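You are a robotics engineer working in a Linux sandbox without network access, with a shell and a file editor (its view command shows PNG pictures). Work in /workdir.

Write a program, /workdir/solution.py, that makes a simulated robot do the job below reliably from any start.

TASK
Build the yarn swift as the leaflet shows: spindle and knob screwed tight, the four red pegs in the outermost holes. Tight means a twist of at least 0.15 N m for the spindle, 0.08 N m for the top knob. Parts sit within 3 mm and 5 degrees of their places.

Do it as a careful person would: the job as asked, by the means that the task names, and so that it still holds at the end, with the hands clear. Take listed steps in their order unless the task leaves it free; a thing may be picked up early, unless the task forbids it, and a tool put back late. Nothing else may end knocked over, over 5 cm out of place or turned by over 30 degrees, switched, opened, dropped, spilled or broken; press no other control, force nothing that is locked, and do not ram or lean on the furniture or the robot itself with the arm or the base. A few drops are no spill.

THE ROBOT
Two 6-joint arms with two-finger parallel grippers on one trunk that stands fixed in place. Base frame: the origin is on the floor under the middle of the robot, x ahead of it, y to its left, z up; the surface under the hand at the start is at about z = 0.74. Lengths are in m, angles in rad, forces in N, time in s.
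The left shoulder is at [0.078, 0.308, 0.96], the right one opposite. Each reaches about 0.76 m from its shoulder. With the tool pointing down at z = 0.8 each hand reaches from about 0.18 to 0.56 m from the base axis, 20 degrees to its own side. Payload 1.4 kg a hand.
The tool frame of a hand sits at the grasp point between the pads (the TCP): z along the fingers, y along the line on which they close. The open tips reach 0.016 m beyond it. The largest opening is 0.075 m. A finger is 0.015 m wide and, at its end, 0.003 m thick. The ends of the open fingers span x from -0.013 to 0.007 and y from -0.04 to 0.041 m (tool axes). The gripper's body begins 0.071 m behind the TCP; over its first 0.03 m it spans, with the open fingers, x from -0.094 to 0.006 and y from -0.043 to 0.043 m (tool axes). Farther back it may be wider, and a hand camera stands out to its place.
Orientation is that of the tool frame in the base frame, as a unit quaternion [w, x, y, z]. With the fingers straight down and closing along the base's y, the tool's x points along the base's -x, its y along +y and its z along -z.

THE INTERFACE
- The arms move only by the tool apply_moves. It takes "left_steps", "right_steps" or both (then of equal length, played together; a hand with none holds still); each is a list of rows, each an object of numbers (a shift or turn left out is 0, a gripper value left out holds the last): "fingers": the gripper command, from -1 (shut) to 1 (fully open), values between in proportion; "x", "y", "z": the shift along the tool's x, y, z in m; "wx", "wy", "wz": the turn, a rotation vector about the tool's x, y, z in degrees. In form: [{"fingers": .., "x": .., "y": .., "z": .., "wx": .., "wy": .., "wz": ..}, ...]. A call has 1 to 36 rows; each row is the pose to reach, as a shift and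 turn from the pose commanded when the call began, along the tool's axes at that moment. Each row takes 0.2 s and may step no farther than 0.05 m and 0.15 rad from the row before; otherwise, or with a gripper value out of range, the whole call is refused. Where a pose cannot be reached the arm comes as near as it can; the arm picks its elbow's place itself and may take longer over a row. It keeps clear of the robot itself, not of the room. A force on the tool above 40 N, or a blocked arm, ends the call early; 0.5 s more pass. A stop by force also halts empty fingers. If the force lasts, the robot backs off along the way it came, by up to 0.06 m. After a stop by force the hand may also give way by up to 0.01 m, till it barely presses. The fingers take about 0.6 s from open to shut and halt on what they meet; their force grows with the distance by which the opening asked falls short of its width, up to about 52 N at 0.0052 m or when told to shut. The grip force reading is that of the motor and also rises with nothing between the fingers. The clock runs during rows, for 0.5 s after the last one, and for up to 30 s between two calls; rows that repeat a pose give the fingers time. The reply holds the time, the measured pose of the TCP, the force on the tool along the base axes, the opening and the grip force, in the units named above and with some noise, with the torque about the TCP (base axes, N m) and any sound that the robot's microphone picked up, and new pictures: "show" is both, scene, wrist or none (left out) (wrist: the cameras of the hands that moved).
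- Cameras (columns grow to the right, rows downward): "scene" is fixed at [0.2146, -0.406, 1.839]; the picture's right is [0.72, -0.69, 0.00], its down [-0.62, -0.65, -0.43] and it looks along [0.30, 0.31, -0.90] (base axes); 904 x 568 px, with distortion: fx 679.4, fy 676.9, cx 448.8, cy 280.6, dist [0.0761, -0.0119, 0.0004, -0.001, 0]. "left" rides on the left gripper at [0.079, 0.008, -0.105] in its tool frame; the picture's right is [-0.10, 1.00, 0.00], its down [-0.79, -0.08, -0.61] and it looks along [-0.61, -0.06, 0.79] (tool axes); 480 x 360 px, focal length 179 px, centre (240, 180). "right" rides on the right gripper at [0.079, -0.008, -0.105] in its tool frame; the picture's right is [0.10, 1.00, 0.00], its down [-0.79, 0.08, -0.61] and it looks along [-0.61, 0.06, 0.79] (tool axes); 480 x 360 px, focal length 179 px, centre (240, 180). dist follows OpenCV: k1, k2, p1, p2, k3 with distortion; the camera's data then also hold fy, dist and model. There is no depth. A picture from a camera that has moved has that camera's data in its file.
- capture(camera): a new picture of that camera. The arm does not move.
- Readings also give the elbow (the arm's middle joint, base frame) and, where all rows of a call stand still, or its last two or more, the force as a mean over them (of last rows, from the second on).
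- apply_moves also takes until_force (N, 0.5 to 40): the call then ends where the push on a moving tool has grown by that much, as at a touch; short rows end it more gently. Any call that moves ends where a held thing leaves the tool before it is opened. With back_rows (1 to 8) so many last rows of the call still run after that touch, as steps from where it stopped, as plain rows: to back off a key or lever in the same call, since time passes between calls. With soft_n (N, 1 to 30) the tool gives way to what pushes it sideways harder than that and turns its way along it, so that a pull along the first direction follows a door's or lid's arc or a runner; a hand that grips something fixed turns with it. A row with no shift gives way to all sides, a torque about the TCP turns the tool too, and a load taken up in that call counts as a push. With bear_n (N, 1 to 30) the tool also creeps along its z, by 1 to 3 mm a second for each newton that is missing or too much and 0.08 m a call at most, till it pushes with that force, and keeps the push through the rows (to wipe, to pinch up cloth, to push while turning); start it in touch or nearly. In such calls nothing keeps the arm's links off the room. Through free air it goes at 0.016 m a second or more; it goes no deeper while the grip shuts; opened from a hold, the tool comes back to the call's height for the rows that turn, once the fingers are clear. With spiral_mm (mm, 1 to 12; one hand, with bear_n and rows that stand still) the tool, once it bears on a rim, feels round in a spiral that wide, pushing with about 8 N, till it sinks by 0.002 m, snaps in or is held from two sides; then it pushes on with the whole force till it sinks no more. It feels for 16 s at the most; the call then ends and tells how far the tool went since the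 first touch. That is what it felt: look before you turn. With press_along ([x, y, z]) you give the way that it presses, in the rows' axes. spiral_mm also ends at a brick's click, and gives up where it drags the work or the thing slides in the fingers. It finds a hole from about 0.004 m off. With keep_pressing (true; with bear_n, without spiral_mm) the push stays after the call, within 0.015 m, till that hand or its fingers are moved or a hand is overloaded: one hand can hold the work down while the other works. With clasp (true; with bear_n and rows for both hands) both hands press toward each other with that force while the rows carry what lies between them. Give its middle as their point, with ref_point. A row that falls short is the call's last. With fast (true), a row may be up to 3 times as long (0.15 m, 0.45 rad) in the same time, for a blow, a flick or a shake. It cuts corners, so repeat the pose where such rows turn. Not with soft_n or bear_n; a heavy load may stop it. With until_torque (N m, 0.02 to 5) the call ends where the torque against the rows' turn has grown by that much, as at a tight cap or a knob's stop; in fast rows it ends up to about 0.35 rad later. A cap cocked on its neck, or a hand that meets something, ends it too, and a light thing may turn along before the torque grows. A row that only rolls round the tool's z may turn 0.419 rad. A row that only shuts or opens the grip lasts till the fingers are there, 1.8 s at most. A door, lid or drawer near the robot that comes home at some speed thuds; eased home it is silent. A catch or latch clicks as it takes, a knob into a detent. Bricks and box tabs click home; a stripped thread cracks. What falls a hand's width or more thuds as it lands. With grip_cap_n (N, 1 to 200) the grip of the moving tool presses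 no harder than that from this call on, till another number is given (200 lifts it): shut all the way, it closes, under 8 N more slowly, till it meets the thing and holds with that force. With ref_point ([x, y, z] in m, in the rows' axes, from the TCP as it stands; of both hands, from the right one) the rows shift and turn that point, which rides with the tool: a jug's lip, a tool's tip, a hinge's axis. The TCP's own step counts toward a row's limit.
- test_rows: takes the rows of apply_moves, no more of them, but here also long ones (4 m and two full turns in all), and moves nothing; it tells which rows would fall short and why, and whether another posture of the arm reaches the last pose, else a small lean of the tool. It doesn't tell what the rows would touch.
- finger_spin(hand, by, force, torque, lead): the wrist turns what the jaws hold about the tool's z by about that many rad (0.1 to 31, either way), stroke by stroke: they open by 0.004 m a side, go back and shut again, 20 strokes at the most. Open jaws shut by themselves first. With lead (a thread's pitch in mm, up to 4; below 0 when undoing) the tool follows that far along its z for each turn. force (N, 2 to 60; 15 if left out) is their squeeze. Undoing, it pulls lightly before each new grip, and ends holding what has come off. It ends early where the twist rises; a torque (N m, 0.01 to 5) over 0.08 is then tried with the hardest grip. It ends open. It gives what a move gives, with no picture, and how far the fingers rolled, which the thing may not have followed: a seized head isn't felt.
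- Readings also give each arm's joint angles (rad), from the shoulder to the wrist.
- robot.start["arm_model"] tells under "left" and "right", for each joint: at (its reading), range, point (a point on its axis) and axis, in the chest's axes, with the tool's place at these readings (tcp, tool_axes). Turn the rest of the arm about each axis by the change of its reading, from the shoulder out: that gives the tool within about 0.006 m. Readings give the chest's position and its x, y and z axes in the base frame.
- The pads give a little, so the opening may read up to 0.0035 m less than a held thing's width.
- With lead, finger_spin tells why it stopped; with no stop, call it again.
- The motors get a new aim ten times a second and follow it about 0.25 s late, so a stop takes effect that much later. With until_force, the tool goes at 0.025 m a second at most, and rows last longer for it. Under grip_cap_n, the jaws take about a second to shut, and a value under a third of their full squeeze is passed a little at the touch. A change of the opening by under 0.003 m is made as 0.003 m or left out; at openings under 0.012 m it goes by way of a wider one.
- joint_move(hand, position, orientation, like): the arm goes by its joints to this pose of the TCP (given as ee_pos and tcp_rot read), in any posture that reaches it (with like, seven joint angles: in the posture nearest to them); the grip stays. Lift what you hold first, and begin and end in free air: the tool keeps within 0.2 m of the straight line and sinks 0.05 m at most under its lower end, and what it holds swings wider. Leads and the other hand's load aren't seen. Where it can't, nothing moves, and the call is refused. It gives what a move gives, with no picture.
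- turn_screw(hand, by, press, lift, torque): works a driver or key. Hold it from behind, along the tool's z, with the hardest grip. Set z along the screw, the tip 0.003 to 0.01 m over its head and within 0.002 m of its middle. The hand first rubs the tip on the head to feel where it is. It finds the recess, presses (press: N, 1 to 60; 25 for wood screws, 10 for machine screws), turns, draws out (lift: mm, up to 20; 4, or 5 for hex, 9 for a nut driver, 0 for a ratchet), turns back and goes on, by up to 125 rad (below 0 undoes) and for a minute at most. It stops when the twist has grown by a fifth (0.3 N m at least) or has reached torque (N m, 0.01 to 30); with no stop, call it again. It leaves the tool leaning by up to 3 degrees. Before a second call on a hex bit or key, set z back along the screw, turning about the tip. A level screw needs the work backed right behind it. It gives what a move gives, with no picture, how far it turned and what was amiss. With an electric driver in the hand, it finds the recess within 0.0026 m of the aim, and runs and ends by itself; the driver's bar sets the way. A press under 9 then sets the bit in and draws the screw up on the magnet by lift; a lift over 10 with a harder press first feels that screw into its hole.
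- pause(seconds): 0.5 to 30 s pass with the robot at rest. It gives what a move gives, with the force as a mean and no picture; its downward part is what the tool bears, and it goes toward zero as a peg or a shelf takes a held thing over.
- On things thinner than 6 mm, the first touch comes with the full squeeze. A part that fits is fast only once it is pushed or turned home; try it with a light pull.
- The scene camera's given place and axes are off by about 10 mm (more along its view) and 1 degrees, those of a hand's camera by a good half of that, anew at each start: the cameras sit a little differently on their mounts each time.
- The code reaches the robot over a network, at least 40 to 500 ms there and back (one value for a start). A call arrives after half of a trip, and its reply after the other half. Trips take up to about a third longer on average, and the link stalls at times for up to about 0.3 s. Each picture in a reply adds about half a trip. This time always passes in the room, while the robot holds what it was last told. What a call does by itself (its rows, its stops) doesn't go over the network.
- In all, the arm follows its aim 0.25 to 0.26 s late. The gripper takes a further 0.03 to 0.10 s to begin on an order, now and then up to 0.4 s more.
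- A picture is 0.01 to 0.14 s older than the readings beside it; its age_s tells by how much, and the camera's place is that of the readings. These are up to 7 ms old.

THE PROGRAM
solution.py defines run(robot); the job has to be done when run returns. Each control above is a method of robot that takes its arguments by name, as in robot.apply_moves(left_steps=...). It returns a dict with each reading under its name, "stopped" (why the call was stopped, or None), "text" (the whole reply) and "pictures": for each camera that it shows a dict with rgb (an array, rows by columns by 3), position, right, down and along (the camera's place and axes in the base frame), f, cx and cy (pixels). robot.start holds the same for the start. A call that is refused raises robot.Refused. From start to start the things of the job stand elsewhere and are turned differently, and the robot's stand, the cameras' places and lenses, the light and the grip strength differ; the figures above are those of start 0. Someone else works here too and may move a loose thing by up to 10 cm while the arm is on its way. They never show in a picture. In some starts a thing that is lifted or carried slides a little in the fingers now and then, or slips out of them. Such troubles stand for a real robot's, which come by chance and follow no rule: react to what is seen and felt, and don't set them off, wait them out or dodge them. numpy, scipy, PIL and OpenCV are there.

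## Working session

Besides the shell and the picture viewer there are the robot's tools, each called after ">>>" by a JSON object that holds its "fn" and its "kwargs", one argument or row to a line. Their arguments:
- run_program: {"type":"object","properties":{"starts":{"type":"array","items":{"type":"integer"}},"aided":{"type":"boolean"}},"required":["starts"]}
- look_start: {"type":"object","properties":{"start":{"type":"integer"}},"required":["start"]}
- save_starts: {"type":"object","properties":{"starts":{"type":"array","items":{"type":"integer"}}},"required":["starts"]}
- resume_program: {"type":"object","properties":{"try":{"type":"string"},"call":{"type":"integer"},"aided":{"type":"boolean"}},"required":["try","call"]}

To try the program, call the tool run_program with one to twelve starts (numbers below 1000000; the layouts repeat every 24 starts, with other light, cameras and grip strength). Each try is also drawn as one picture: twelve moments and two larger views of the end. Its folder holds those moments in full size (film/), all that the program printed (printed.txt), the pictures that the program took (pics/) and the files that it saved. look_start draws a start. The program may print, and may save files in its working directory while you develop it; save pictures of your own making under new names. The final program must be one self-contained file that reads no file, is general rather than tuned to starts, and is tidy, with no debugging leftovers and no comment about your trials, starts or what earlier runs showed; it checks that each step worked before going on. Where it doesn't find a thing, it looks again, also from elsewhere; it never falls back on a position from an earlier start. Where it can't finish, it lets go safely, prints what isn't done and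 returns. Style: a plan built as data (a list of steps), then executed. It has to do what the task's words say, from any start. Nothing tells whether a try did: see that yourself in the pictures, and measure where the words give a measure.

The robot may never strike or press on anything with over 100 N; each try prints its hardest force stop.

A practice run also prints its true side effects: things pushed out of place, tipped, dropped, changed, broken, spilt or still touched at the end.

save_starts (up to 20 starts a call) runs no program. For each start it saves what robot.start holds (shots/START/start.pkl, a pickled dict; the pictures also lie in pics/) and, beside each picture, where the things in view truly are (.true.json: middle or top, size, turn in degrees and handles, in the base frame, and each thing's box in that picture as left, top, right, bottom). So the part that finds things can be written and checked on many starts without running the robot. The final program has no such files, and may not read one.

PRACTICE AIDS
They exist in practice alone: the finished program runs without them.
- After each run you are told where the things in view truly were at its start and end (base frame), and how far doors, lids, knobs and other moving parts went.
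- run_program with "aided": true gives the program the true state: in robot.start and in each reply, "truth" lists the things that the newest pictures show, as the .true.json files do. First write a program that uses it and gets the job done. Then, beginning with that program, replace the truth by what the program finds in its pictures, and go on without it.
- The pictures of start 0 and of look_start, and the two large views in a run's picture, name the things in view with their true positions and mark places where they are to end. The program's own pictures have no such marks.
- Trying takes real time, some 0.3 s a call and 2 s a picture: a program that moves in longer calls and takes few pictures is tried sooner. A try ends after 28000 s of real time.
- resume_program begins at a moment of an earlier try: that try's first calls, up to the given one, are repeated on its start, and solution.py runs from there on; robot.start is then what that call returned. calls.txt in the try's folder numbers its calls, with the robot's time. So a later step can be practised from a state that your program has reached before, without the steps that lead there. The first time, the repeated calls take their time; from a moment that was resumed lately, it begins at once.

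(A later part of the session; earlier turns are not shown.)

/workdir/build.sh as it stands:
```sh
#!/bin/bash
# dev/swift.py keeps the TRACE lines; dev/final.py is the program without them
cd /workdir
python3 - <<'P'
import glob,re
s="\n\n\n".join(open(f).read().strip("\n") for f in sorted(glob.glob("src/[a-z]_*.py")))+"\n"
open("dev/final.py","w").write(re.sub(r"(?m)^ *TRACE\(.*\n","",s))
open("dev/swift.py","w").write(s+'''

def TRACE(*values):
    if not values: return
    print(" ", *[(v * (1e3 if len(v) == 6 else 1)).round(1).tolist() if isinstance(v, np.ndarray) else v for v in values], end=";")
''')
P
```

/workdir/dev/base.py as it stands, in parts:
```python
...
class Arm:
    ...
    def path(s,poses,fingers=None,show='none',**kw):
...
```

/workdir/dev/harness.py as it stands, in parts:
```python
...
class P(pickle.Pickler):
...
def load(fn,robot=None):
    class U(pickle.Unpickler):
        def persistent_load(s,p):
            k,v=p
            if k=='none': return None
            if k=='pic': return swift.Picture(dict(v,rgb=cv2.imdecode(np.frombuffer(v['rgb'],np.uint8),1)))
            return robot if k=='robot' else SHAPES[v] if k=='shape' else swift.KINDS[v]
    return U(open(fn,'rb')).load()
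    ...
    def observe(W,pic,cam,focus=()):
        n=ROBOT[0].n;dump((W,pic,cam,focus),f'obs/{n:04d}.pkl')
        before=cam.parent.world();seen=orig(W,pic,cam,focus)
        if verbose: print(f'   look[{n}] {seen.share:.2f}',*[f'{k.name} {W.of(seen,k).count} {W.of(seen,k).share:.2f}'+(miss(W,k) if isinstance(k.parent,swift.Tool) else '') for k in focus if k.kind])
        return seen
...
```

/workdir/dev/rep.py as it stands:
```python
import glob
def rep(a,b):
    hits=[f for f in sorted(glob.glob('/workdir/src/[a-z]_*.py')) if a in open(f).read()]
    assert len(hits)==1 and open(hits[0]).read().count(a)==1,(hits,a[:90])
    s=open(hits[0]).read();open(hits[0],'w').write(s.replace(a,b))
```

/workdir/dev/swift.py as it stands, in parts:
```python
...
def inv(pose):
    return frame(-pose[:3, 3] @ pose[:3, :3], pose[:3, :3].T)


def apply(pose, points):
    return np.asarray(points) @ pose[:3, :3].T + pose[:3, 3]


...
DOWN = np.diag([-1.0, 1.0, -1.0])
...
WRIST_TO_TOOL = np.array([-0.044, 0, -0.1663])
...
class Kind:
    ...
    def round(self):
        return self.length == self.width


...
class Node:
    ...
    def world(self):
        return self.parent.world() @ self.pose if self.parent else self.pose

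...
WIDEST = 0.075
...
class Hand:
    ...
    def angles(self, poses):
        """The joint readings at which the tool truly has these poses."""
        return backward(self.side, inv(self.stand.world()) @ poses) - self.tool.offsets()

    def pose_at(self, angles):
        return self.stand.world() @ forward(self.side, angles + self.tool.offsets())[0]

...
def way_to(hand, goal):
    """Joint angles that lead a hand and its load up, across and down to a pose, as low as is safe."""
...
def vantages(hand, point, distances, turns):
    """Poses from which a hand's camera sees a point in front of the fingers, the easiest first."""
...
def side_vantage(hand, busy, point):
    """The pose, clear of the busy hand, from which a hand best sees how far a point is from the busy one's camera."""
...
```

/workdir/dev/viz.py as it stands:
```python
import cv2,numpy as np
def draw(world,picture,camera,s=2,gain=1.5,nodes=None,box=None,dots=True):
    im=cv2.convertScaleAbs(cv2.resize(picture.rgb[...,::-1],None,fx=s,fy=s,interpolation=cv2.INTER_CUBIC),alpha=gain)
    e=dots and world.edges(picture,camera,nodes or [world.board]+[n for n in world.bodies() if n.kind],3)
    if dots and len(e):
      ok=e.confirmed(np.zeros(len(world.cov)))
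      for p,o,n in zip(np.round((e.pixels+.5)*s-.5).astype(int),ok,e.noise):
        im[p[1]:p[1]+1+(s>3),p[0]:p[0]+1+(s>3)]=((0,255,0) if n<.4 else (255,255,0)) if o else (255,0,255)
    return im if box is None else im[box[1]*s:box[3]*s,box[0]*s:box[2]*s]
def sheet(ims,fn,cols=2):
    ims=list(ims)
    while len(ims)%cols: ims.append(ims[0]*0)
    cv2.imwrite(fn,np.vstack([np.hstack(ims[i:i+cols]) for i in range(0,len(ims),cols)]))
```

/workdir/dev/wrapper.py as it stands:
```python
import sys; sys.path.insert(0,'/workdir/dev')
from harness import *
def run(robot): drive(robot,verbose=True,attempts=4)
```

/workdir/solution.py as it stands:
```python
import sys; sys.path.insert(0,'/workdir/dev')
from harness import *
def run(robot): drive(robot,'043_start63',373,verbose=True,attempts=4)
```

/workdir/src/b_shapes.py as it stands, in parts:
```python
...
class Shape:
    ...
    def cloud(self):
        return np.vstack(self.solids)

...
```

```bash
cd /workdir && python3 - <<'E'
import pickle,numpy as np
L=pickle.load(open('runs/044_start63/log.pkl','rb'))
for n,name,kw,r in L:
    if 380<=n<=394 and name!='capture':
        print(n,name,[k for k in kw],r['left_ee_pos'],r['right_ee_pos'],[l for l in r['text'].split('\n') if 'out of' in l])
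E
python3 dev/apart.py
```

```text
380 apply_moves ['left_steps', 'show'] [0.205, 0.1134, 0.9333] [0.2617, -0.4611, 0.9692] []
381 apply_moves ['right_steps', 'show'] [0.2048, 0.1135, 0.9332] [0.2963, -0.0919, 0.9618] ['right hand out of reach, approached as far as the arm can: row 21 (row 21: the arm would meet the other arm; short by 0.011 m and 0.017 rad)']
382 joint_move ['hand', 'position', 'orientation'] [0.2048, 0.1135, 0.9332] [0.2964, -0.092, 0.9619] []
385 apply_moves ['left_steps', 'show'] [0.2041, 0.113, 0.9065] [0.2964, -0.092, 0.9619] []
386 apply_moves ['left_steps'] [0.2041, 0.1129, 0.9035] [0.2964, -0.092, 0.9619] []
387 apply_moves ['left_steps'] [0.2042, 0.1141, 0.9047] [0.2964, -0.092, 0.9619] []
388 apply_moves ['left_steps'] [0.2033, 0.1132, 0.883] [0.2964, -0.092, 0.9619] []
389 apply_moves ['left_steps'] [0.2045, 0.1134, 0.8773] [0.2964, -0.092, 0.9619] []
390 apply_moves ['left_steps'] [0.2043, 0.1144, 0.8876] [0.2964, -0.092, 0.9619] []
391 apply_moves ['left_steps'] [0.2041, 0.1141, 0.8877] [0.2964, -0.092, 0.9619] []
392 apply_moves ['left_steps'] [0.2043, 0.1143, 0.8877] [0.2964, -0.092, 0.9619] []
393 apply_moves ['left_steps', 'show'] [0.204, 0.1152, 0.922] [0.2964, -0.092, 0.9619] ['left hand out of reach, approached as far as the arm can: row 4 (row 4: the arm would meet the other arm; short by 0.009 m and 0.0 rad)']
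394 joint_move ['hand', 'position', 'orientation'] [0.2039, 0.1152, 0.9219] [0.2964, -0.092, 0.9619] []
[('043_start63', 382), ('043_start63', 387), ('043_start63', 406), ('043_start63', 411), ('044_start63', 381), ('044_start63', 393)]
('w1', 'w1') ok min 0.178 bad [0.181 0.18  0.183 0.18  0.183 0.178]
('w1', 'w2') ok min 0.159 bad [0.173 0.172 0.176 0.17  0.175 0.166]
('w1', 'body') ok min 0.160 bad [0.223 0.223 0.225 0.219 0.225 0.213]
('w1', 'cam') ok min 0.224 bad [0.26  0.257 0.262 0.256 0.261 0.249]
('w2', 'w1') ok min 0.200 bad [0.199 0.199 0.2   0.201 0.2   0.202]
('w2', 'w2') ok min 0.162 bad [0.162 0.163 0.164 0.163 0.164 0.161]
('w2', 'body') ok min 0.150 bad [0.187 0.188 0.189 0.185 0.188 0.181]
('w2', 'tcp') ok min 0.142 bad [0.242 0.242 0.244 0.239 0.243 0.233]
('w2', 'cam') ok min 0.198 bad [0.219 0.217 0.221 0.217 0.22  0.211]
('body', 'w1') ok min 0.171 bad [0.247 0.248 0.247 0.252 0.247 0.255]
('body', 'w2') ok min 0.149 bad [0.189 0.191 0.189 0.194 0.189 0.195]
('body', 'body') ok min 0.140 bad [0.176 0.179 0.177 0.18  0.176 0.178]
('body', 'tcp') ok min 0.116 bad [0.198 0.2   0.199 0.199 0.198 0.194]
('body', 'cam') ok min 0.159 bad [0.195 0.194 0.197 0.197 0.195 0.194]
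('tcp', 'w2') ok min 0.147 bad [0.267 0.271 0.268 0.274 0.267 0.277]
('tcp', 'body') ok min 0.128 bad [0.239 0.244 0.24  0.246 0.239 0.246]
('tcp', 'tcp') ok min 0.115 bad [0.227 0.232 0.228 0.233 0.227 0.23 ]
('tcp', 'cam') ok min 0.144 bad [0.232 0.234 0.233 0.238 0.231 0.237]
```

```bash
cd /workdir && cat > tmp/t.py <<'E'
import sys;sys.path.insert(0,'dev')
from harness import *
from swift import *
W,pic,cam,focus=load('runs/044_start63/obs/0380.pkl');W.observe(pic,cam,focus)
b,_=load('runs/043_start63/snap/373.pkl')
hands={}
for h in b.hands:
    h.world=W;h.tool=next(n for n in W.nodes if n.name==h.side);h.stand=h.tool.parent;h.camera=next(n for n in W.nodes if n.name=='camera' and n.parent is h.tool);hands[h.side]=h
peg=focus[-1];L,R=hands['left'],hands['right'];L.opening=.013
pose=side_vantage(R,L,peg.world()[:3,3]);T=inv(W.trunk.world())
w=-DOWN@WRIST_TO_TOOL
print(apply(T,pose[:3,3]),apply(T@L.pose,w))
for a in way_to(R,pose):
    p=R.pose_at(a);print(apply(T,p[:3,3]).round(3),apply(T@p,w).round(3),np.linalg.norm(apply(p-L.pose,w)).round(3),a)
E
python3 tmp/t.py | tail -22
```

```text
[ 0.35 -0.29  0.96] [ 0.36 -0.27  1.13] 0.389 [ 0.11  0.03  1.86  1.07 -0.23 -0.27]
[ 0.35 -0.27  0.96] [ 0.35 -0.24  1.13] 0.361 [ 0.21  0.03  1.86  1.05 -0.26 -0.31]
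[ 0.35 -0.24  0.96] [ 0.35 -0.21  1.13] 0.331 [ 0.31  0.03  1.86  1.04 -0.29 -0.35]
[ 0.35 -0.21  0.96] [ 0.34 -0.18  1.13] 0.3 [ 0.41  0.03  1.86  1.02 -0.32 -0.4 ]
[ 0.34 -0.18  0.96] [ 0.32 -0.15  1.13] 0.269 [ 0.52  0.03  1.87  1.   -0.36 -0.45]
[ 0.33 -0.16  0.96] [ 0.31 -0.13  1.13] 0.239 [ 0.62  0.03  1.87  0.99 -0.39 -0.49]
[ 0.32 -0.13  0.96] [ 0.29 -0.1   1.13] 0.21 [ 0.72  0.03  1.87  0.97 -0.42 -0.54]
[ 0.31 -0.1   0.96] [ 0.27 -0.08  1.13] 0.183 [ 0.83  0.03  1.88  0.96 -0.45 -0.58]
[ 0.29 -0.08  0.96] [ 0.25 -0.06  1.13] 0.159 [ 0.93  0.03  1.88  0.94 -0.48 -0.62]
[ 0.28 -0.06  0.96] [ 0.22 -0.04  1.12] 0.141 [ 1.02  0.03  1.88  0.93 -0.51 -0.67]
[ 0.26 -0.04  0.96] [ 0.2  -0.03  1.12] 0.131 [ 1.12  0.03  1.88  0.91 -0.54 -0.71]
[ 0.24 -0.02  0.96] [ 0.17 -0.02  1.12] 0.128 [ 1.21  0.03  1.88  0.9  -0.57 -0.75]
[ 0.22 -0.    0.96] [ 0.15 -0.01  1.12] 0.133 [ 1.29  0.03  1.89  0.89 -0.59 -0.78]
[0.2  0.01 0.97] [ 0.13 -0.    1.12] 0.143 [ 1.37  0.03  1.89  0.87 -0.62 -0.82]
[0.18 0.02 0.97] [0.1  0.   1.12] 0.156 [ 1.44  0.03  1.89  0.86 -0.64 -0.85]
[0.16 0.03 0.97] [0.09 0.01 1.12] 0.171 [ 1.51  0.03  1.89  0.85 -0.66 -0.88]
[0.14 0.04 0.97] [0.07 0.01 1.12] 0.185 [ 1.56  0.03  1.89  0.84 -0.68 -0.9 ]
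[0.13 0.04 0.97] [0.05 0.01 1.12] 0.198 [ 1.61  0.04  1.89  0.84 -0.69 -0.92]
[0.12 0.05 0.97] [0.04 0.01 1.12] 0.209 [ 1.65  0.04  1.9   0.83 -0.71 -0.94]
[0.11 0.05 0.97] [0.03 0.01 1.12] 0.217 [ 1.68  0.04  1.9   0.83 -0.71 -0.95]
[0.1  0.05 0.97] [0.03 0.01 1.12] 0.222 [ 1.69  0.04  1.9   0.82 -0.72 -0.96]
[0.1  0.05 0.97] [0.03 0.01 1.12] 0.224 [ 1.7   0.04  1.9   0.82 -0.72 -0.96]
```

```bash
cd /workdir && python3 - <<'E'
import sys;sys.path.insert(0,'dev')
from rep import rep
rep('''        wrists = apply(pose - busy.pose, -DOWN @ WRIST_TO_TOOL)
        return np.linalg.norm(wrists) > 0.21 and (apply(pose, hand.cloud(WIDEST)) @ aside).min() > border

    poses = vantages(hand, point, np.arange(0.2, 0.45, 0.04), (0, 20, -20, 40, -40))
    return max(filter(clear, poses), key=merit, default=None)
''','''        way = map(hand.pose_at, np.linspace(hand.tool.angles, hand.angles(pose), 12)[1:])
        wrists = (np.linalg.norm(apply(passed - busy.pose, -DOWN @ WRIST_TO_TOOL)) for passed in way)
        return (apply(pose, hand.cloud(WIDEST)) @ aside).min() > border and min(wrists) > 0.21

    poses = vantages(hand, point, np.arange(0.2, 0.45, 0.04), (0, 20, -20, 40, -40))
    return next(filter(clear, sorted(poses, key=merit, reverse=True)), None)
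''')
E
./build.sh; python3 tmp/t.py | sed -n '1p;$p'
```

```text
[ 0.15 -0.06  1.02] [0.23 0.1  1.1 ]
[ 0.15 -0.06  1.02] [ 0.12 -0.13  1.18] 0.264 [ 1.24 -0.55  2.15  0.83 -0.02  0.05]
```

```bash
cd /workdir && cp dev/final.py solution.py && python3 -c "import solution" && grep -c TRACE solution.py
```

```text
0
```

>>> {"fn": "run_program", "kwargs": {
  "starts": [100,101,102,103,104,105,106,107,108,109,110,111]
}}

```text
start 100: the program ran to its end; ended at 1109 s after 445 calls; force stops 0; side effects: none; picture: runs/045_start100/film.png
truly, at the start (base frame, m): studded foot middle [0.442, 0.061, 0.763], turned -89.0 degrees; cross foot middle [0.438, -0.274, 0.758], turned 1.0 degrees; wooden collar middle [0.532, -0.084, 0.768], turned 81.0 degrees; bearing ring middle [0.53, -0.359, 0.744], turned -66.0 degrees; lower arm middle [0.235, 0.057, 0.757], turned -89.0 degrees; upper arm middle [0.295, 0.058, 0.757], turned -89.0 degrees; brass washer middle [0.266, -0.212, 0.758], turned -89.0 degrees; skein peg middle [0.511, 0.387, 0.796], turned -89.0 degrees; skein peg middle [0.441, 0.386, 0.796], turned -89.0 degrees; skein peg middle [0.512, 0.332, 0.796], turned -89.0 degrees; skein peg middle [0.442, 0.331, 0.796], turned -89.0 degrees; spindle middle [0.513, 0.252, 0.788], turned -89.0 degrees; top knob middle [0.411, -0.195, 0.757], turned -89.0 degrees; work board middle [0.387, 0.06, 0.752], turned -89.0 degrees; swift leaflet middle [0.695, -0.29, 0.873], turned -90.0 degrees
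truly, at the end (base frame, m): studded foot middle [0.402, 0.124, 0.764], turned -90.0 degrees; cross foot middle [0.401, 0.124, 0.758], turned 0.0 degrees; wooden collar middle [0.402, 0.124, 0.788], turned 99.0 degrees; lower arm middle [0.402, 0.124, 0.825], turned -89.0 degrees; upper arm middle [0.402, 0.124, 0.825], turned 1.0 degrees; skein peg middle [0.399, 0.314, 0.868], turned -100.0 degrees; skein peg middle [0.212, 0.121, 0.868], turned -152.0 degrees; skein peg middle [0.592, 0.126, 0.868], turned -109.0 degrees; skein peg middle [0.404, -0.066, 0.868], turned -139.0 degrees; top knob middle [0.402, 0.124, 0.848], turned -52.0 degrees; tea towel middle [0.352, 0.551, 0.76], its own corners [[0.395, 0.538, 0.741], [0.431, 0.658, 0.742], [0.354, 0.638, 0.742], [0.237, 0.494, 0.741]], 24% lying open; orange t-shirt middle [0.646, 0.558, 0.773], its own corners (two of the hem, then the upper outer ends) [[0.689, 0.543, 0.741], [0.635, 0.538, 0.741], [0.547, 0.539, 0.741], [0.691, 0.61, 0.741]], the middle of its top edge [0.616, 0.56, 0.797], 19% lying open
The yarn swift is built.

start 101: the program ran to its end; ended at 1699 s after 331 calls; force stops 0; side effects: none; picture: runs/045_start101/film.png
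truly, at the start (base frame, m): studded foot middle [0.537, 0.06, 0.763], turned -91.0 degrees; cross foot middle [0.519, -0.275, 0.758], turned -1.0 degrees; wooden collar middle [0.473, -0.052, 0.768], turned -4.0 degrees; bearing ring middle [0.51, -0.366, 0.744], turned -124.0 degrees; lower arm middle [0.33, 0.065, 0.757], turned -91.0 degrees; upper arm middle [0.39, 0.064, 0.757], turned -91.0 degrees; brass washer middle [0.35, -0.206, 0.758], turned -91.0 degrees; skein peg middle [0.62, 0.383, 0.796], turned -91.0 degrees; skein peg middle [0.551, 0.385, 0.796], turned -91.0 degrees; skein peg middle [0.619, 0.328, 0.796], turned -91.0 degrees; skein peg middle [0.549, 0.33, 0.796], turned -91.0 degrees; spindle middle [0.617, 0.248, 0.788], turned -91.0 degrees; top knob middle [0.496, -0.194, 0.757], turned -91.0 degrees; tea towel middle [0.452, 0.551, 0.76], its own corners [[0.495, 0.538, 0.741], [0.531, 0.658, 0.742], [0.454, 0.638, 0.742], [0.337, 0.494, 0.741]], 24% lying open; work board middle [0.482, 0.061, 0.752], turned -91.0 degrees
truly, at the end (base frame, m): studded foot middle [0.537, 0.06, 0.763], turned -91.0 degrees; cross foot middle [0.519, -0.275, 0.758], turned -1.0 degrees; bearing ring middle [0.51, -0.366, 0.744], turned -124.0 degrees; lower arm middle [0.33, 0.065, 0.757], turned -91.0 degrees; upper arm middle [0.39, 0.064, 0.757], turned -91.0 degrees; brass washer middle [0.35, -0.206, 0.758], turned -91.0 degrees; skein peg middle [0.62, 0.383, 0.796], turned -91.0 degrees; skein peg middle [0.551, 0.385, 0.796], turned -91.0 degrees; skein peg middle [0.619, 0.328, 0.796], turned -91.0 degrees; skein peg middle [0.549, 0.33, 0.796], turned -91.0 degrees; spindle middle [0.617, 0.248, 0.788], turned -91.0 degrees; top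 knob middle [0.496, -0.194, 0.757], turned -91.0 degrees; tea towel middle [0.452, 0.551, 0.76], its own corners [[0.495, 0.538, 0.741], [0.531, 0.658, 0.742], [0.454, 0.638, 0.742], [0.337, 0.494, 0.741]], 24% lying open
find the parts: not found: lower arm, spindle, peg 4
find the parts: not found: lower arm, spindle
find the parts: not found: lower arm, spindle
find the parts: not found: lower arm, spindle
find the parts: not found: lower arm, spindle
find the parts: not found: lower arm, spindle
Not done: find the parts; lay the cross foot into the studded foot; set the spindle on the stud; screw the spindle tight; put the collar on; put the bearing ring on; put the lower arm on; lay the upper arm into the lower one; slide the swift to where its arms can swing; put the washer on; see that the washer lies flat; set the knob on the spindle; screw the knob tight; slide the swift to where all its holes are in reach; put peg 1 into an outermost hole; put peg 2 into an outermost hole; put peg 3 into an outermost hole; put peg 4 into an outermost hole; turn the arms in line with the feet; look the swift over

start 102: the program ran to its end; ended at 941 s after 407 calls; force stops 0; side effects: none; picture: runs/045_start102/film.png
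truly, at the start (base frame, m): studded foot middle [0.494, 0.16, 0.763], turned -92.0 degrees; cross foot middle [0.407, -0.198, 0.758], turned -11.0 degrees; wooden collar middle [0.576, -0.023, 0.768], turned -33.0 degrees; bearing ring middle [0.549, -0.108, 0.752], turned -92.0 degrees; lower arm middle [0.287, 0.167, 0.757], turned -92.0 degrees; upper arm middle [0.347, 0.165, 0.757], turned -92.0 degrees; brass washer middle [0.304, -0.104, 0.758], turned -92.0 degrees; skein peg middle [0.58, 0.482, 0.796], turned -92.0 degrees; skein peg middle [0.51, 0.484, 0.796], turned -92.0 degrees; skein peg middle [0.578, 0.427, 0.796], turned -92.0 degrees; skein peg middle [0.508, 0.429, 0.796], turned -92.0 degrees; spindle middle [0.575, 0.347, 0.788], turned -92.0 degrees; top knob middle [0.45, -0.094, 0.757], turned -92.0 degrees; tea towel middle [0.402, 0.651, 0.76], its own corners [[0.445, 0.638, 0.741], [0.481, 0.758, 0.742], [0.404, 0.738, 0.742], [0.287, 0.594, 0.741]], 24% lying open; work board middle [0.439, 0.161, 0.752], turned -92.0 degrees
truly, at the end (base frame, m): studded foot middle [0.399, 0.116, 0.764], turned -92.0 degrees; cross foot middle [0.399, 0.116, 0.758], turned -2.0 degrees; wooden collar middle [0.399, 0.115, 0.788], turned -23.0 degrees; lower arm middle [0.399, 0.115, 0.825], turned -93.0 degrees; upper arm middle [0.399, 0.115, 0.825], turned -3.0 degrees; skein peg middle [0.41, 0.305, 0.868], turned -113.0 degrees; skein peg middle [0.21, 0.125, 0.868], turned -163.0 degrees; skein peg middle [0.589, 0.105, 0.868], turned -132.0 degrees; skein peg middle [0.388, -0.074, 0.868], turned -162.0 degrees; top knob middle [0.399, 0.116, 0.848], turned -175.0 degrees; tea towel middle [0.402, 0.651, 0.76], its own corners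 [[0.445, 0.638, 0.741], [0.481, 0.758, 0.742], [0.404, 0.738, 0.742], [0.287, 0.594, 0.741]], 24% lying open; work board middle [0.439, 0.162, 0.752], turned -92.0 degrees
The yarn swift is built.

start 103: the program ran to its end; ended at 1188 s after 469 calls; force stops 0; side effects: none; picture: runs/045_start103/film.png
truly, at the start (base frame, m): studded foot middle [0.483, 0.013, 0.763], turned -90.0 degrees; cross foot middle [0.357, -0.342, 0.758], turned 0.0 degrees; wooden collar middle [0.563, -0.164, 0.768], turned -68.0 degrees; bearing ring middle [0.546, -0.253, 0.752], turned -90.0 degrees; lower arm middle [0.284, 0.076, 0.757], turned -87.0 degrees; upper arm middle [0.336, 0.014, 0.757], turned -90.0 degrees; brass washer middle [0.301, -0.256, 0.758], turned -90.0 degrees; skein peg middle [0.56, 0.337, 0.796], turned -90.0 degrees; skein peg middle [0.49, 0.338, 0.796], turned -90.0 degrees; skein peg middle [0.56, 0.282, 0.796], turned -90.0 degrees; skein peg middle [0.49, 0.283, 0.796], turned -90.0 degrees; spindle middle [0.559, 0.202, 0.788], turned -90.0 degrees; top knob middle [0.446, -0.242, 0.757], turned -90.0 degrees; tea towel middle [0.402, 0.501, 0.76], its own corners [[0.445, 0.488, 0.741], [0.481, 0.608, 0.742], [0.404, 0.588, 0.742], [0.287, 0.444, 0.741]], 24% lying open; work board middle [0.428, 0.013, 0.752], turned -90.0 degrees; swift leaflet middle [0.735, -0.313, 0.873], turned -90.0 degrees
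truly, at the end (base frame, m): studded foot middle [0.41, 0.122, 0.764], turned -92.0 degrees; cross foot middle [0.41, 0.122, 0.758], turned -1.0 degrees; wooden collar middle [0.411, 0.122, 0.788], turned -50.0 degrees; lower arm middle [0.41, 0.121, 0.825], turned -90.0 degrees; upper arm middle [0.41, 0.121, 0.825], turned -1.0 degrees; skein peg middle [0.411, 0.311, 0.868], turned -91.0 degrees; skein peg middle [0.22, 0.126, 0.868], turned -140.0 degrees; skein peg middle [0.6, 0.116, 0.868], turned -111.0 degrees; skein peg middle [0.409, -0.069, 0.868], turned -141.0 degrees; top knob middle [0.41, 0.122, 0.848], turned -54.0 degrees; tea towel middle [0.402, 0.501, 0.76], its own corners [[0.445, 0.488, 0.741], [0.481, 0.608, 0.742], [0.404, 0.588, 0.742], [0.287, 0.444, 0.741]], 24% lying open
The yarn swift is built.

start 104: the program ran to its end; ended at 1077 s after 463 calls; force stops 0; side effects: none; picture: runs/045_start104/film.png
truly, at the start (base frame, m): studded foot middle [0.485, 0.0, 0.763], turned -90.0 degrees; cross foot middle [0.475, -0.335, 0.758], turned 0.0 degrees; wooden collar middle [0.555, -0.152, 0.768], turned -46.0 degrees; bearing ring middle [0.55, -0.265, 0.752], turned -90.0 degrees; lower arm middle [0.278, 0.0, 0.757], turned -90.0 degrees; upper arm middle [0.338, 0.0, 0.757], turned -90.0 degrees; brass washer middle [0.305, -0.27, 0.758], turned -90.0 degrees; skein peg middle [0.56, 0.325, 0.796], turned -90.0 degrees; skein peg middle [0.49, 0.325, 0.796], turned -90.0 degrees; skein peg middle [0.56, 0.27, 0.796], turned -90.0 degrees; skein peg middle [0.49, 0.27, 0.796], turned -90.0 degrees; spindle middle [0.56, 0.19, 0.788], turned -90.0 degrees; top knob middle [0.45, -0.255, 0.757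], turned -90.0 degrees; tea towel middle [0.402, 0.501, 0.76], its own corners [[0.445, 0.488, 0.741], [0.481, 0.608, 0.742], [0.404, 0.588, 0.742], [0.287, 0.444, 0.741]], 24% lying open; work board middle [0.43, 0.0, 0.752], turned -90.0 degrees
truly, at the end (base frame, m): studded foot middle [0.419, 0.115, 0.764], turned -93.0 degrees; cross foot middle [0.419, 0.115, 0.758], turned -2.0 degrees; wooden collar middle [0.42, 0.116, 0.788], turned -28.0 degrees; lower arm middle [0.419, 0.116, 0.825], turned -92.0 degrees; upper arm middle [0.419, 0.116, 0.825], turned 178.0 degrees; skein peg middle [0.427, 0.306, 0.868], turned -92.0 degrees; skein peg middle [0.23, 0.124, 0.868], turned -142.0 degrees; skein peg middle [0.609, 0.108, 0.868], turned -101.0 degrees; skein peg middle [0.411, -0.074, 0.868], turned -132.0 degrees; top knob middle [0.419, 0.115, 0.848], turned -56.0 degrees; tea towel middle [0.402, 0.501, 0.76], its own corners [[0.445, 0.488, 0.741], [0.481, 0.608, 0.742], [0.404, 0.588, 0.742], [0.287, 0.444, 0.741]], 24% lying open
The yarn swift is built.

start 105: the program ran to its end; ended at 1174 s after 466 calls; force stops 0; side effects: none; picture: runs/045_start105/film.png
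truly, at the start (base frame, m): studded foot middle [0.485, 0.0, 0.763], turned -90.0 degrees; cross foot middle [0.475, -0.335, 0.758], turned 0.0 degrees; wooden collar middle [0.576, -0.112, 0.768], turned 89.0 degrees; bearing ring middle [0.472, -0.403, 0.744], turned 140.0 degrees; lower arm middle [0.278, 0.0, 0.757], turned -90.0 degrees; upper arm middle [0.338, 0.0, 0.757], turned -90.0 degrees; brass washer middle [0.305, -0.27, 0.758], turned -90.0 degrees; skein peg middle [0.56, 0.325, 0.796], turned -90.0 degrees; skein peg middle [0.49, 0.325, 0.796], turned -90.0 degrees; skein peg middle [0.56, 0.27, 0.796], turned -90.0 degrees; skein peg middle [0.49, 0.27, 0.796], turned -90.0 degrees; spindle middle [0.56, 0.19, 0.788], turned -90.0 degrees; top knob middle [0.45, -0.255, 0.757], turned -90.0 degrees; tea towel middle [0.402, 0.501, 0.76], its own corners [[0.445, 0.488, 0.741], [0.481, 0.608, 0.742], [0.404, 0.588, 0.742], [0.287, 0.444, 0.741]], 24% lying open; work board middle [0.43, 0.0, 0.752], turned -90.0 degrees; swift leaflet middle [0.731, -0.335, 0.873], turned -90.0 degrees
truly, at the end (base frame, m): studded foot middle [0.416, 0.118, 0.764], turned -93.0 degrees; cross foot middle [0.416, 0.118, 0.758], turned -2.0 degrees; wooden collar middle [0.417, 0.118, 0.788], turned 105.0 degrees; lower arm middle [0.416, 0.117, 0.825], turned -91.0 degrees; upper arm middle [0.416, 0.118, 0.825], turned 178.0 degrees; skein peg middle [0.42, 0.307, 0.868], turned -91.0 degrees; skein peg middle [0.226, 0.124, 0.868], turned -141.0 degrees; skein peg middle [0.606, 0.11, 0.868], turned -81.0 degrees; skein peg middle [0.412, -0.073, 0.868], turned -141.0 degrees; top knob middle [0.416, 0.118, 0.848], turned -57.0 degrees; tea towel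 middle [0.402, 0.501, 0.76], its own corners [[0.445, 0.488, 0.741], [0.481, 0.608, 0.742], [0.404, 0.588, 0.742], [0.287, 0.444, 0.741]], 24% lying open
The yarn swift is built.

start 106: the program ran to its end; ended at 1147 s after 470 calls; force stops 0; side effects: none; picture: runs/045_start106/film.png
truly, at the start (base frame, m): studded foot middle [0.491, 0.0, 0.763], turned -90.0 degrees; cross foot middle [0.481, -0.335, 0.758], turned 0.0 degrees; wooden collar middle [0.577, -0.099, 0.768], turned -174.0 degrees; bearing ring middle [0.44, -0.422, 0.744], turned -174.0 degrees; lower arm middle [0.284, 0.001, 0.757], turned -90.0 degrees; upper arm middle [0.344, 0.001, 0.757], turned -90.0 degrees; brass washer middle [0.311, -0.269, 0.758], turned -90.0 degrees; skein peg middle [0.567, 0.325, 0.796], turned -90.0 degrees; skein peg middle [0.497, 0.325, 0.796], turned -90.0 degrees; skein peg middle [0.567, 0.27, 0.796], turned -90.0 degrees; skein peg middle [0.497, 0.27, 0.796], turned -90.0 degrees; spindle middle [0.567, 0.19, 0.788], turned -90.0 degrees; top knob middle [0.456, -0.255, 0.757], turned -90.0 degrees; tea towel middle [0.402, 0.501, 0.76], its own corners [[0.445, 0.488, 0.741], [0.481, 0.608, 0.742], [0.404, 0.588, 0.742], [0.287, 0.444, 0.741]], 24% lying open; work board middle [0.436, 0.0, 0.752], turned -90.0 degrees; swift leaflet middle [0.738, -0.312, 0.873], turned -93.0 degrees
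truly, at the end (base frame, m): studded foot middle [0.415, 0.122, 0.764], turned -96.0 degrees; cross foot middle [0.415, 0.123, 0.758], turned -6.0 degrees; wooden collar middle [0.415, 0.123, 0.788], turned -161.0 degrees; lower arm middle [0.415, 0.123, 0.825], turned -96.0 degrees; upper arm middle [0.415, 0.123, 0.825], turned 172.0 degrees; skein peg middle [0.435, 0.312, 0.868], turned -96.0 degrees; skein peg middle [0.227, 0.148, 0.868], turned -147.0 degrees; skein peg middle [0.604, 0.098, 0.868], turned -117.0 degrees; skein peg middle [0.396, -0.066, 0.868], turned -135.0 degrees; top knob middle [0.415, 0.122, 0.848], turned -52.0 degrees; tea towel middle [0.402, 0.501, 0.76], its own corners [[0.445, 0.488, 0.741], [0.481, 0.608, 0.742], [0.404, 0.588, 0.742], [0.287, 0.444, 0.741]], 24% lying open
The yarn swift is built.

start 107: the program ran to its end; ended at 1062 s after 445 calls; force stops 0; side effects: none; picture: runs/045_start107/film.png
truly, at the start (base frame, m): studded foot middle [0.485, 0.05, 0.763], turned -90.0 degrees; cross foot middle [0.475, -0.285, 0.758], turned 0.0 degrees; wooden collar middle [0.567, -0.126, 0.768], turned 117.0 degrees; bearing ring middle [0.541, -0.212, 0.752], turned -2.0 degrees; lower arm middle [0.289, 0.175, 0.757], turned -88.0 degrees; upper arm middle [0.338, 0.05, 0.757], turned -90.0 degrees; brass washer middle [0.305, -0.22, 0.758], turned -90.0 degrees; skein peg middle [0.56, 0.375, 0.796], turned -90.0 degrees; skein peg middle [0.49, 0.375, 0.796], turned -90.0 degrees; skein peg middle [0.56, 0.32, 0.796], turned -90.0 degrees; skein peg middle [0.49, 0.32, 0.796], turned -90.0 degrees; spindle middle [0.56, 0.24, 0.788], turned -90.0 degrees; top knob middle [0.45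, -0.205, 0.757], turned -90.0 degrees; tea towel middle [0.402, 0.551, 0.76], its own corners [[0.445, 0.538, 0.741], [0.481, 0.658, 0.742], [0.404, 0.638, 0.742], [0.287, 0.494, 0.741]], 24% lying open; work board middle [0.43, 0.05, 0.752], turned -90.0 degrees
truly, at the end (base frame, m): studded foot middle [0.431, 0.115, 0.764], turned -91.0 degrees; cross foot middle [0.43, 0.115, 0.758], turned 1.0 degrees; wooden collar middle [0.43, 0.115, 0.788], turned 137.0 degrees; lower arm middle [0.43, 0.115, 0.825], turned -89.0 degrees; upper arm middle [0.43, 0.114, 0.825], turned 1.0 degrees; skein peg middle [0.425, 0.305, 0.868], turned -100.0 degrees; skein peg middle [0.241, 0.111, 0.868], turned -150.0 degrees; skein peg middle [0.62, 0.118, 0.868], turned -108.0 degrees; skein peg middle [0.435, -0.076, 0.868], turned -138.0 degrees; top knob middle [0.431, 0.115, 0.848], turned -62.0 degrees; tea towel middle [0.402, 0.551, 0.76], its own corners [[0.445, 0.538, 0.741], [0.481, 0.658, 0.742], [0.404, 0.638, 0.742], [0.287, 0.494, 0.741]], 24% lying open
The yarn swift is built.

start 108: the program ran to its end; ended at 1063 s after 435 calls; force stops 0; side effects: none; picture: runs/045_start108/film.png
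truly, at the start (base frame, m): studded foot middle [0.435, 0.05, 0.763], turned -90.0 degrees; cross foot middle [0.36, -0.28, 0.758], turned -3.0 degrees; wooden collar middle [0.539, -0.093, 0.768], turned -89.0 degrees; bearing ring middle [0.38, -0.388, 0.744], turned -175.0 degrees; lower arm middle [0.228, 0.05, 0.757], turned -90.0 degrees; upper arm middle [0.288, 0.05, 0.757], turned -90.0 degrees; brass washer middle [0.255, -0.22, 0.758], turned -90.0 degrees; skein peg middle [0.51, 0.375, 0.796], turned -90.0 degrees; skein peg middle [0.44, 0.375, 0.796], turned -90.0 degrees; skein peg middle [0.51, 0.32, 0.796], turned -90.0 degrees; skein peg middle [0.44, 0.32, 0.796], turned -90.0 degrees; spindle middle [0.51, 0.24, 0.788], turned -90.0 degrees; top knob middle [0.4, -0.205, 0.757], turned -90.0 degrees; tea towel middle [0.352, 0.551, 0.76], its own corners [[0.395, 0.538, 0.741], [0.431, 0.658, 0.742], [0.354, 0.638, 0.742], [0.237, 0.494, 0.741]], 24% lying open; work board middle [0.38, 0.05, 0.752], turned -90.0 degrees; swift leaflet middle [0.69, -0.283, 0.873], turned -92.0 degrees
truly, at the end (base frame, m): studded foot middle [0.396, 0.119, 0.764], turned -91.0 degrees; cross foot middle [0.396, 0.119, 0.758], turned 0.0 degrees; wooden collar middle [0.396, 0.12, 0.788], turned -57.0 degrees; lower arm middle [0.396, 0.119, 0.825], turned -89.0 degrees; upper arm middle [0.395, 0.119, 0.825], turned 1.0 degrees; brass washer middle [0.396, 0.119, 0.836], turned -102.0 degrees; skein peg middle [0.394, 0.309, 0.868], turned -101.0 degrees; skein peg middle [0.205, 0.117, 0.868], turned -149.0 degrees; skein peg middle [0.585, 0.121, 0.868], turned -101.0 degrees; skein peg middle [0.397, -0.071, 0.868], turned -138.0 degrees; top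 knob middle [0.396, 0.119, 0.848], turned -61.0 degrees; tea towel middle [0.352, 0.551, 0.76], its own corners [[0.395, 0.538, 0.741], [0.431, 0.658, 0.742], [0.354, 0.638, 0.742], [0.237, 0.494, 0.741]], 24% lying open; orange t-shirt middle [0.646, 0.558, 0.773], its own corners (two of the hem, then the upper outer ends) [[0.689, 0.543, 0.741], [0.635, 0.538, 0.741], [0.547, 0.539, 0.741], [0.691, 0.61, 0.741]], the middle of its top edge [0.616, 0.56, 0.797], 19% lying open
lay the cross foot into the studded foot: the cross foot is not where it was
The yarn swift is built.

start 109: the program ran to its end; ended at 357 s after 118 calls; force stops 0; side effects: none; picture: runs/045_start109/film.png
truly, at the start (base frame, m): studded foot middle [0.489, 0.056, 0.763], turned -90.0 degrees; cross foot middle [0.427, -0.303, 0.758], turned 17.0 degrees; wooden collar middle [0.563, -0.145, 0.768], turned -90.0 degrees; bearing ring middle [0.553, -0.21, 0.752], turned -90.0 degrees; lower arm middle [0.282, 0.057, 0.757], turned -90.0 degrees; upper arm middle [0.342, 0.057, 0.757], turned -90.0 degrees; brass washer middle [0.308, -0.213, 0.758], turned -90.0 degrees; skein peg middle [0.566, 0.38, 0.796], turned -90.0 degrees; skein peg middle [0.496, 0.381, 0.796], turned -90.0 degrees; skein peg middle [0.566, 0.325, 0.796], turned -90.0 degrees; skein peg middle [0.496, 0.326, 0.796], turned -90.0 degrees; spindle middle [0.565, 0.245, 0.788], turned -90.0 degrees; top knob middle [0.453, -0.199, 0.757], turned -90.0 degrees; tea towel middle [0.402, 0.551, 0.76], its own corners [[0.445, 0.538, 0.741], [0.481, 0.658, 0.742], [0.404, 0.638, 0.742], [0.287, 0.494, 0.741]], 24% lying open; work board middle [0.434, 0.056, 0.752], turned -90.0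 degrees
truly, at the end (base frame, m): studded foot middle [0.489, 0.056, 0.763], turned -90.0 degrees; cross foot middle [0.489, 0.056, 0.758], turned 0.0 degrees; wooden collar middle [0.563, -0.145, 0.768], turned -90.0 degrees; bearing ring middle [0.553, -0.21, 0.752], turned -90.0 degrees; upper arm middle [0.342, 0.057, 0.757], turned -90.0 degrees; brass washer middle [0.308, -0.213, 0.758], turned -90.0 degrees; skein peg middle [0.566, 0.38, 0.796], turned -90.0 degrees; skein peg middle [0.496, 0.381, 0.796], turned -90.0 degrees; skein peg middle [0.566, 0.325, 0.796], turned -90.0 degrees; skein peg middle [0.496, 0.326, 0.796], turned -90.0 degrees; top knob middle [0.453, -0.199, 0.757], turned -90.0 degrees; tea towel middle [0.402, 0.551, 0.76], its own corners [[0.445, 0.538, 0.741], [0.481, 0.658, 0.742], [0.404, 0.638, 0.742], [0.287, 0.494, 0.741]], 24% lying open
set the spindle on the stud: the spindle is not where it was
set the spindle on the stud: the spindle is not where it was
set the spindle on the stud: the spindle is not where it was
set the spindle on the stud: the spindle is not where it was
set the spindle on the stud: the spindle is not where it was
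set the spindle on the stud: the spindle is not where it was
Not done: set the spindle on the stud; screw the spindle tight; put the collar on; put the bearing ring on; put the lower arm on; lay the upper arm into the lower one; slide the swift to where its arms can swing; put the washer on; see that the washer lies flat; set the knob on the spindle; screw the knob tight; slide the swift to where all its holes are in reach; put peg 1 into an outermost hole; put peg 2 into an outermost hole; put peg 3 into an outermost hole; put peg 4 into an outermost hole; turn the arms in line with the feet; look the swift over

start 110: the program ran to its end; ended at 842 s after 289 calls; force stops 0; side effects: none; picture: runs/045_start110/film.png
truly, at the start (base frame, m): studded foot middle [0.435, 0.16, 0.763], turned -90.0 degrees; cross foot middle [0.424, -0.175, 0.758], turned 0.0 degrees; wooden collar middle [0.501, -0.017, 0.768], turned 33.0 degrees; bearing ring middle [0.347, -0.257, 0.744], turned 179.0 degrees; lower arm middle [0.228, 0.161, 0.757], turned -90.0 degrees; upper arm middle [0.288, 0.161, 0.757], turned -90.0 degrees; brass washer middle [0.254, -0.109, 0.758], turned -90.0 degrees; skein peg middle [0.512, 0.485, 0.796], turned -90.0 degrees; skein peg middle [0.442, 0.485, 0.796], turned -90.0 degrees; skein peg middle [0.511, 0.43, 0.796], turned -90.0 degrees; skein peg middle [0.441, 0.43, 0.796], turned -90.0 degrees; spindle middle [0.511, 0.35, 0.788], turned -90.0 degrees; top knob middle [0.399, -0.095, 0.757], turned -90.0 degrees; tea towel middle [0.352, 0.651, 0.76], its own corners [[0.395, 0.638, 0.741], [0.431, 0.758, 0.742], [0.354, 0.738, 0.742], [0.237, 0.594, 0.741]], 24% lying open; work board middle [0.38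, 0.16, 0.752], turned -90.0 degrees; swift leaflet middle [0.688, -0.136, 0.873], turned -88.0 degrees
truly, at the end (base frame, m): studded foot middle [0.493, 0.35, 0.776], turned -74.0 degrees; cross foot middle [0.493, 0.35, 0.771], turned 15.0 degrees; wooden collar middle [0.501, -0.017, 0.768], turned 33.0 degrees; bearing ring middle [0.347, -0.257, 0.744], turned 179.0 degrees; lower arm middle [0.228, 0.161, 0.757], turned -90.0 degrees; upper arm middle [0.288, 0.161, 0.757], turned -90.0 degrees; brass washer middle [0.254, -0.109, 0.758], turned -90.0 degrees; skein peg middle [0.512, 0.485, 0.796], turned -90.0 degrees; skein peg middle [0.442, 0.485, 0.796], turned -90.0 degrees; skein peg middle [0.512, 0.43, 0.796], turned -90.0 degrees; skein peg middle [0.441, 0.43, 0.796], turned -90.0 degrees; spindle middle [0.466, 0.306, 0.774], turned 34.0 degrees; top knob middle [0.399, -0.095, 0.757], turned -90.0 degrees; tea towel middle [0.352, 0.651, 0.76], its own corners [[0.395, 0.638, 0.741], [0.431, 0.758, 0.742], [0.354, 0.738, 0.742], [0.237, 0.594, 0.741]], 24% lying open; work board middle [0.38, 0.16, 0.752], turned -90.0 degrees
set the spindle on the stud: the spindle does not go home
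set the spindle on the stud: the spindle does not go home
set the spindle on the stud: the fingers did not close on the spindle
set the spindle on the stud: the spindle is not where it was
set the spindle on the stud: not found: spindle
set the spindle on the stud: not found: spindle
Not done: set the spindle on the stud; screw the spindle tight; put the collar on; put the bearing ring on; put the lower arm on; lay the upper arm into the lower one; slide the swift to where its arms can swing; put the washer on; see that the washer lies flat; set the knob on the spindle; screw the knob tight; slide the swift to where all its holes are in reach; put peg 1 into an outermost hole; put peg 2 into an outermost hole; put peg 3 into an outermost hole; put peg 4 into an outermost hole; turn the arms in line with the feet; look the swift over

start 111: the program ran to its end; ended at 1110 s after 445 calls; force stops 0; side effects: none; picture: runs/045_start111/film.png
truly, at the start (base frame, m): studded foot middle [0.435, 0.05, 0.763], turned -90.0 degrees; cross foot middle [0.425, -0.285, 0.758], turned 0.0 degrees; wooden collar middle [0.49, -0.116, 0.768], turned -111.0 degrees; bearing ring middle [0.34, -0.365, 0.744], turned -38.0 degrees; lower arm middle [0.225, 0.105, 0.757], turned -87.0 degrees; upper arm middle [0.288, 0.05, 0.757], turned -90.0 degrees; brass washer middle [0.255, -0.22, 0.758], turned -90.0 degrees; skein peg middle [0.51, 0.375, 0.796], turned -90.0 degrees; skein peg middle [0.44, 0.375, 0.796], turned -90.0 degrees; skein peg middle [0.51, 0.32, 0.796], turned -90.0 degrees; skein peg middle [0.44, 0.32, 0.796], turned -90.0 degrees; spindle middle [0.51, 0.24, 0.788], turned -90.0 degrees; top knob middle [0.4, -0.205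, 0.757], turned -90.0 degrees; tea towel middle [0.352, 0.551, 0.76], its own corners [[0.395, 0.538, 0.741], [0.431, 0.658, 0.742], [0.354, 0.638, 0.742], [0.237, 0.494, 0.741]], 24% lying open; work board middle [0.38, 0.05, 0.752], turned -90.0 degrees; swift leaflet middle [0.69, -0.273, 0.873], turned -90.0 degrees
truly, at the end (base frame, m): studded foot middle [0.394, 0.114, 0.764], turned -92.0 degrees; cross foot middle [0.394, 0.114, 0.758], turned -1.0 degrees; wooden collar middle [0.394, 0.114, 0.788], turned -94.0 degrees; lower arm middle [0.395, 0.114, 0.825], turned -90.0 degrees; upper arm middle [0.394, 0.114, 0.825], turned 0.0 degrees; skein peg middle [0.396, 0.304, 0.868], turned -101.0 degrees; skein peg middle [0.204, 0.114, 0.868], turned -150.0 degrees; skein peg middle [0.584, 0.113, 0.868], turned -109.0 degrees; skein peg middle [0.393, -0.076, 0.868], turned -140.0 degrees; top knob middle [0.394, 0.114, 0.848], turned -47.0 degrees; tea towel middle [0.352, 0.551, 0.76], its own corners [[0.395, 0.538, 0.741], [0.431, 0.658, 0.742], [0.354, 0.638, 0.742], [0.237, 0.494, 0.741]], 24% lying open; orange t-shirt middle [0.646, 0.558, 0.773], its own corners (two of the hem, then the upper outer ends) [[0.689, 0.543, 0.741], [0.635, 0.538, 0.741], [0.547, 0.539, 0.741], [0.691, 0.61, 0.741]], the middle of its top edge [0.616, 0.56, 0.797], 19% lying open
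The yarn swift is built.
```

```bash
cd /workdir && cp solution.py tmp/solution_045.py && head -c 900 runs/045_start110/calls.txt; ls runs/045_start110; cp dev/wrapper.py solution.py; sed -i 's/attempts=4/attempts=2,stop=3/' solution.py
```

```text
1 3.5 s apply_moves
2 6.3 s apply_moves
3 6.7 s capture
4 14.4 s apply_moves
5 20.7 s apply_moves
6 26.7 s apply_moves
7 29.3 s apply_moves
8 29.8 s capture
9 32.6 s apply_moves
10 38.0 s apply_moves
11 40.9 s apply_moves
12 45.4 s apply_moves
13 49.8 s apply_moves
14 51.7 s apply_moves
15 53.5 s apply_moves
16 54.9 s apply_moves
17 56.4 s apply_moves
18 64.0 s apply_moves
19 65.7 s apply_moves
20 67.2 s apply_moves
21 69.0 s apply_moves
22 70.6 s apply_moves
23 72.2 s apply_moves
24 73.8 s apply_moves
25 73.8 s capture
26 75.1 s apply_moves
27 76.3 s apply_moves
28 77.8 s apply_moves
29 85.9 s apply_moves
30 89.3 s apply_moves
31 91.3 s apply_moves
32 93.6 s apply_moves
33 95.0 s apply_moves
34 96.6 s apply_moves
35 100.5 s apply_moves
36 102.7 s apply_moves
37 104.4 s apply_moves
38 106.0 s apply_moves
39 106.1 s capture
40 108.7 s apply_moves
41 111.1 s apply_moves
42 116.1 s apply_mocalls.txt
film
film.png
pics
printed.txt
solution.py
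```

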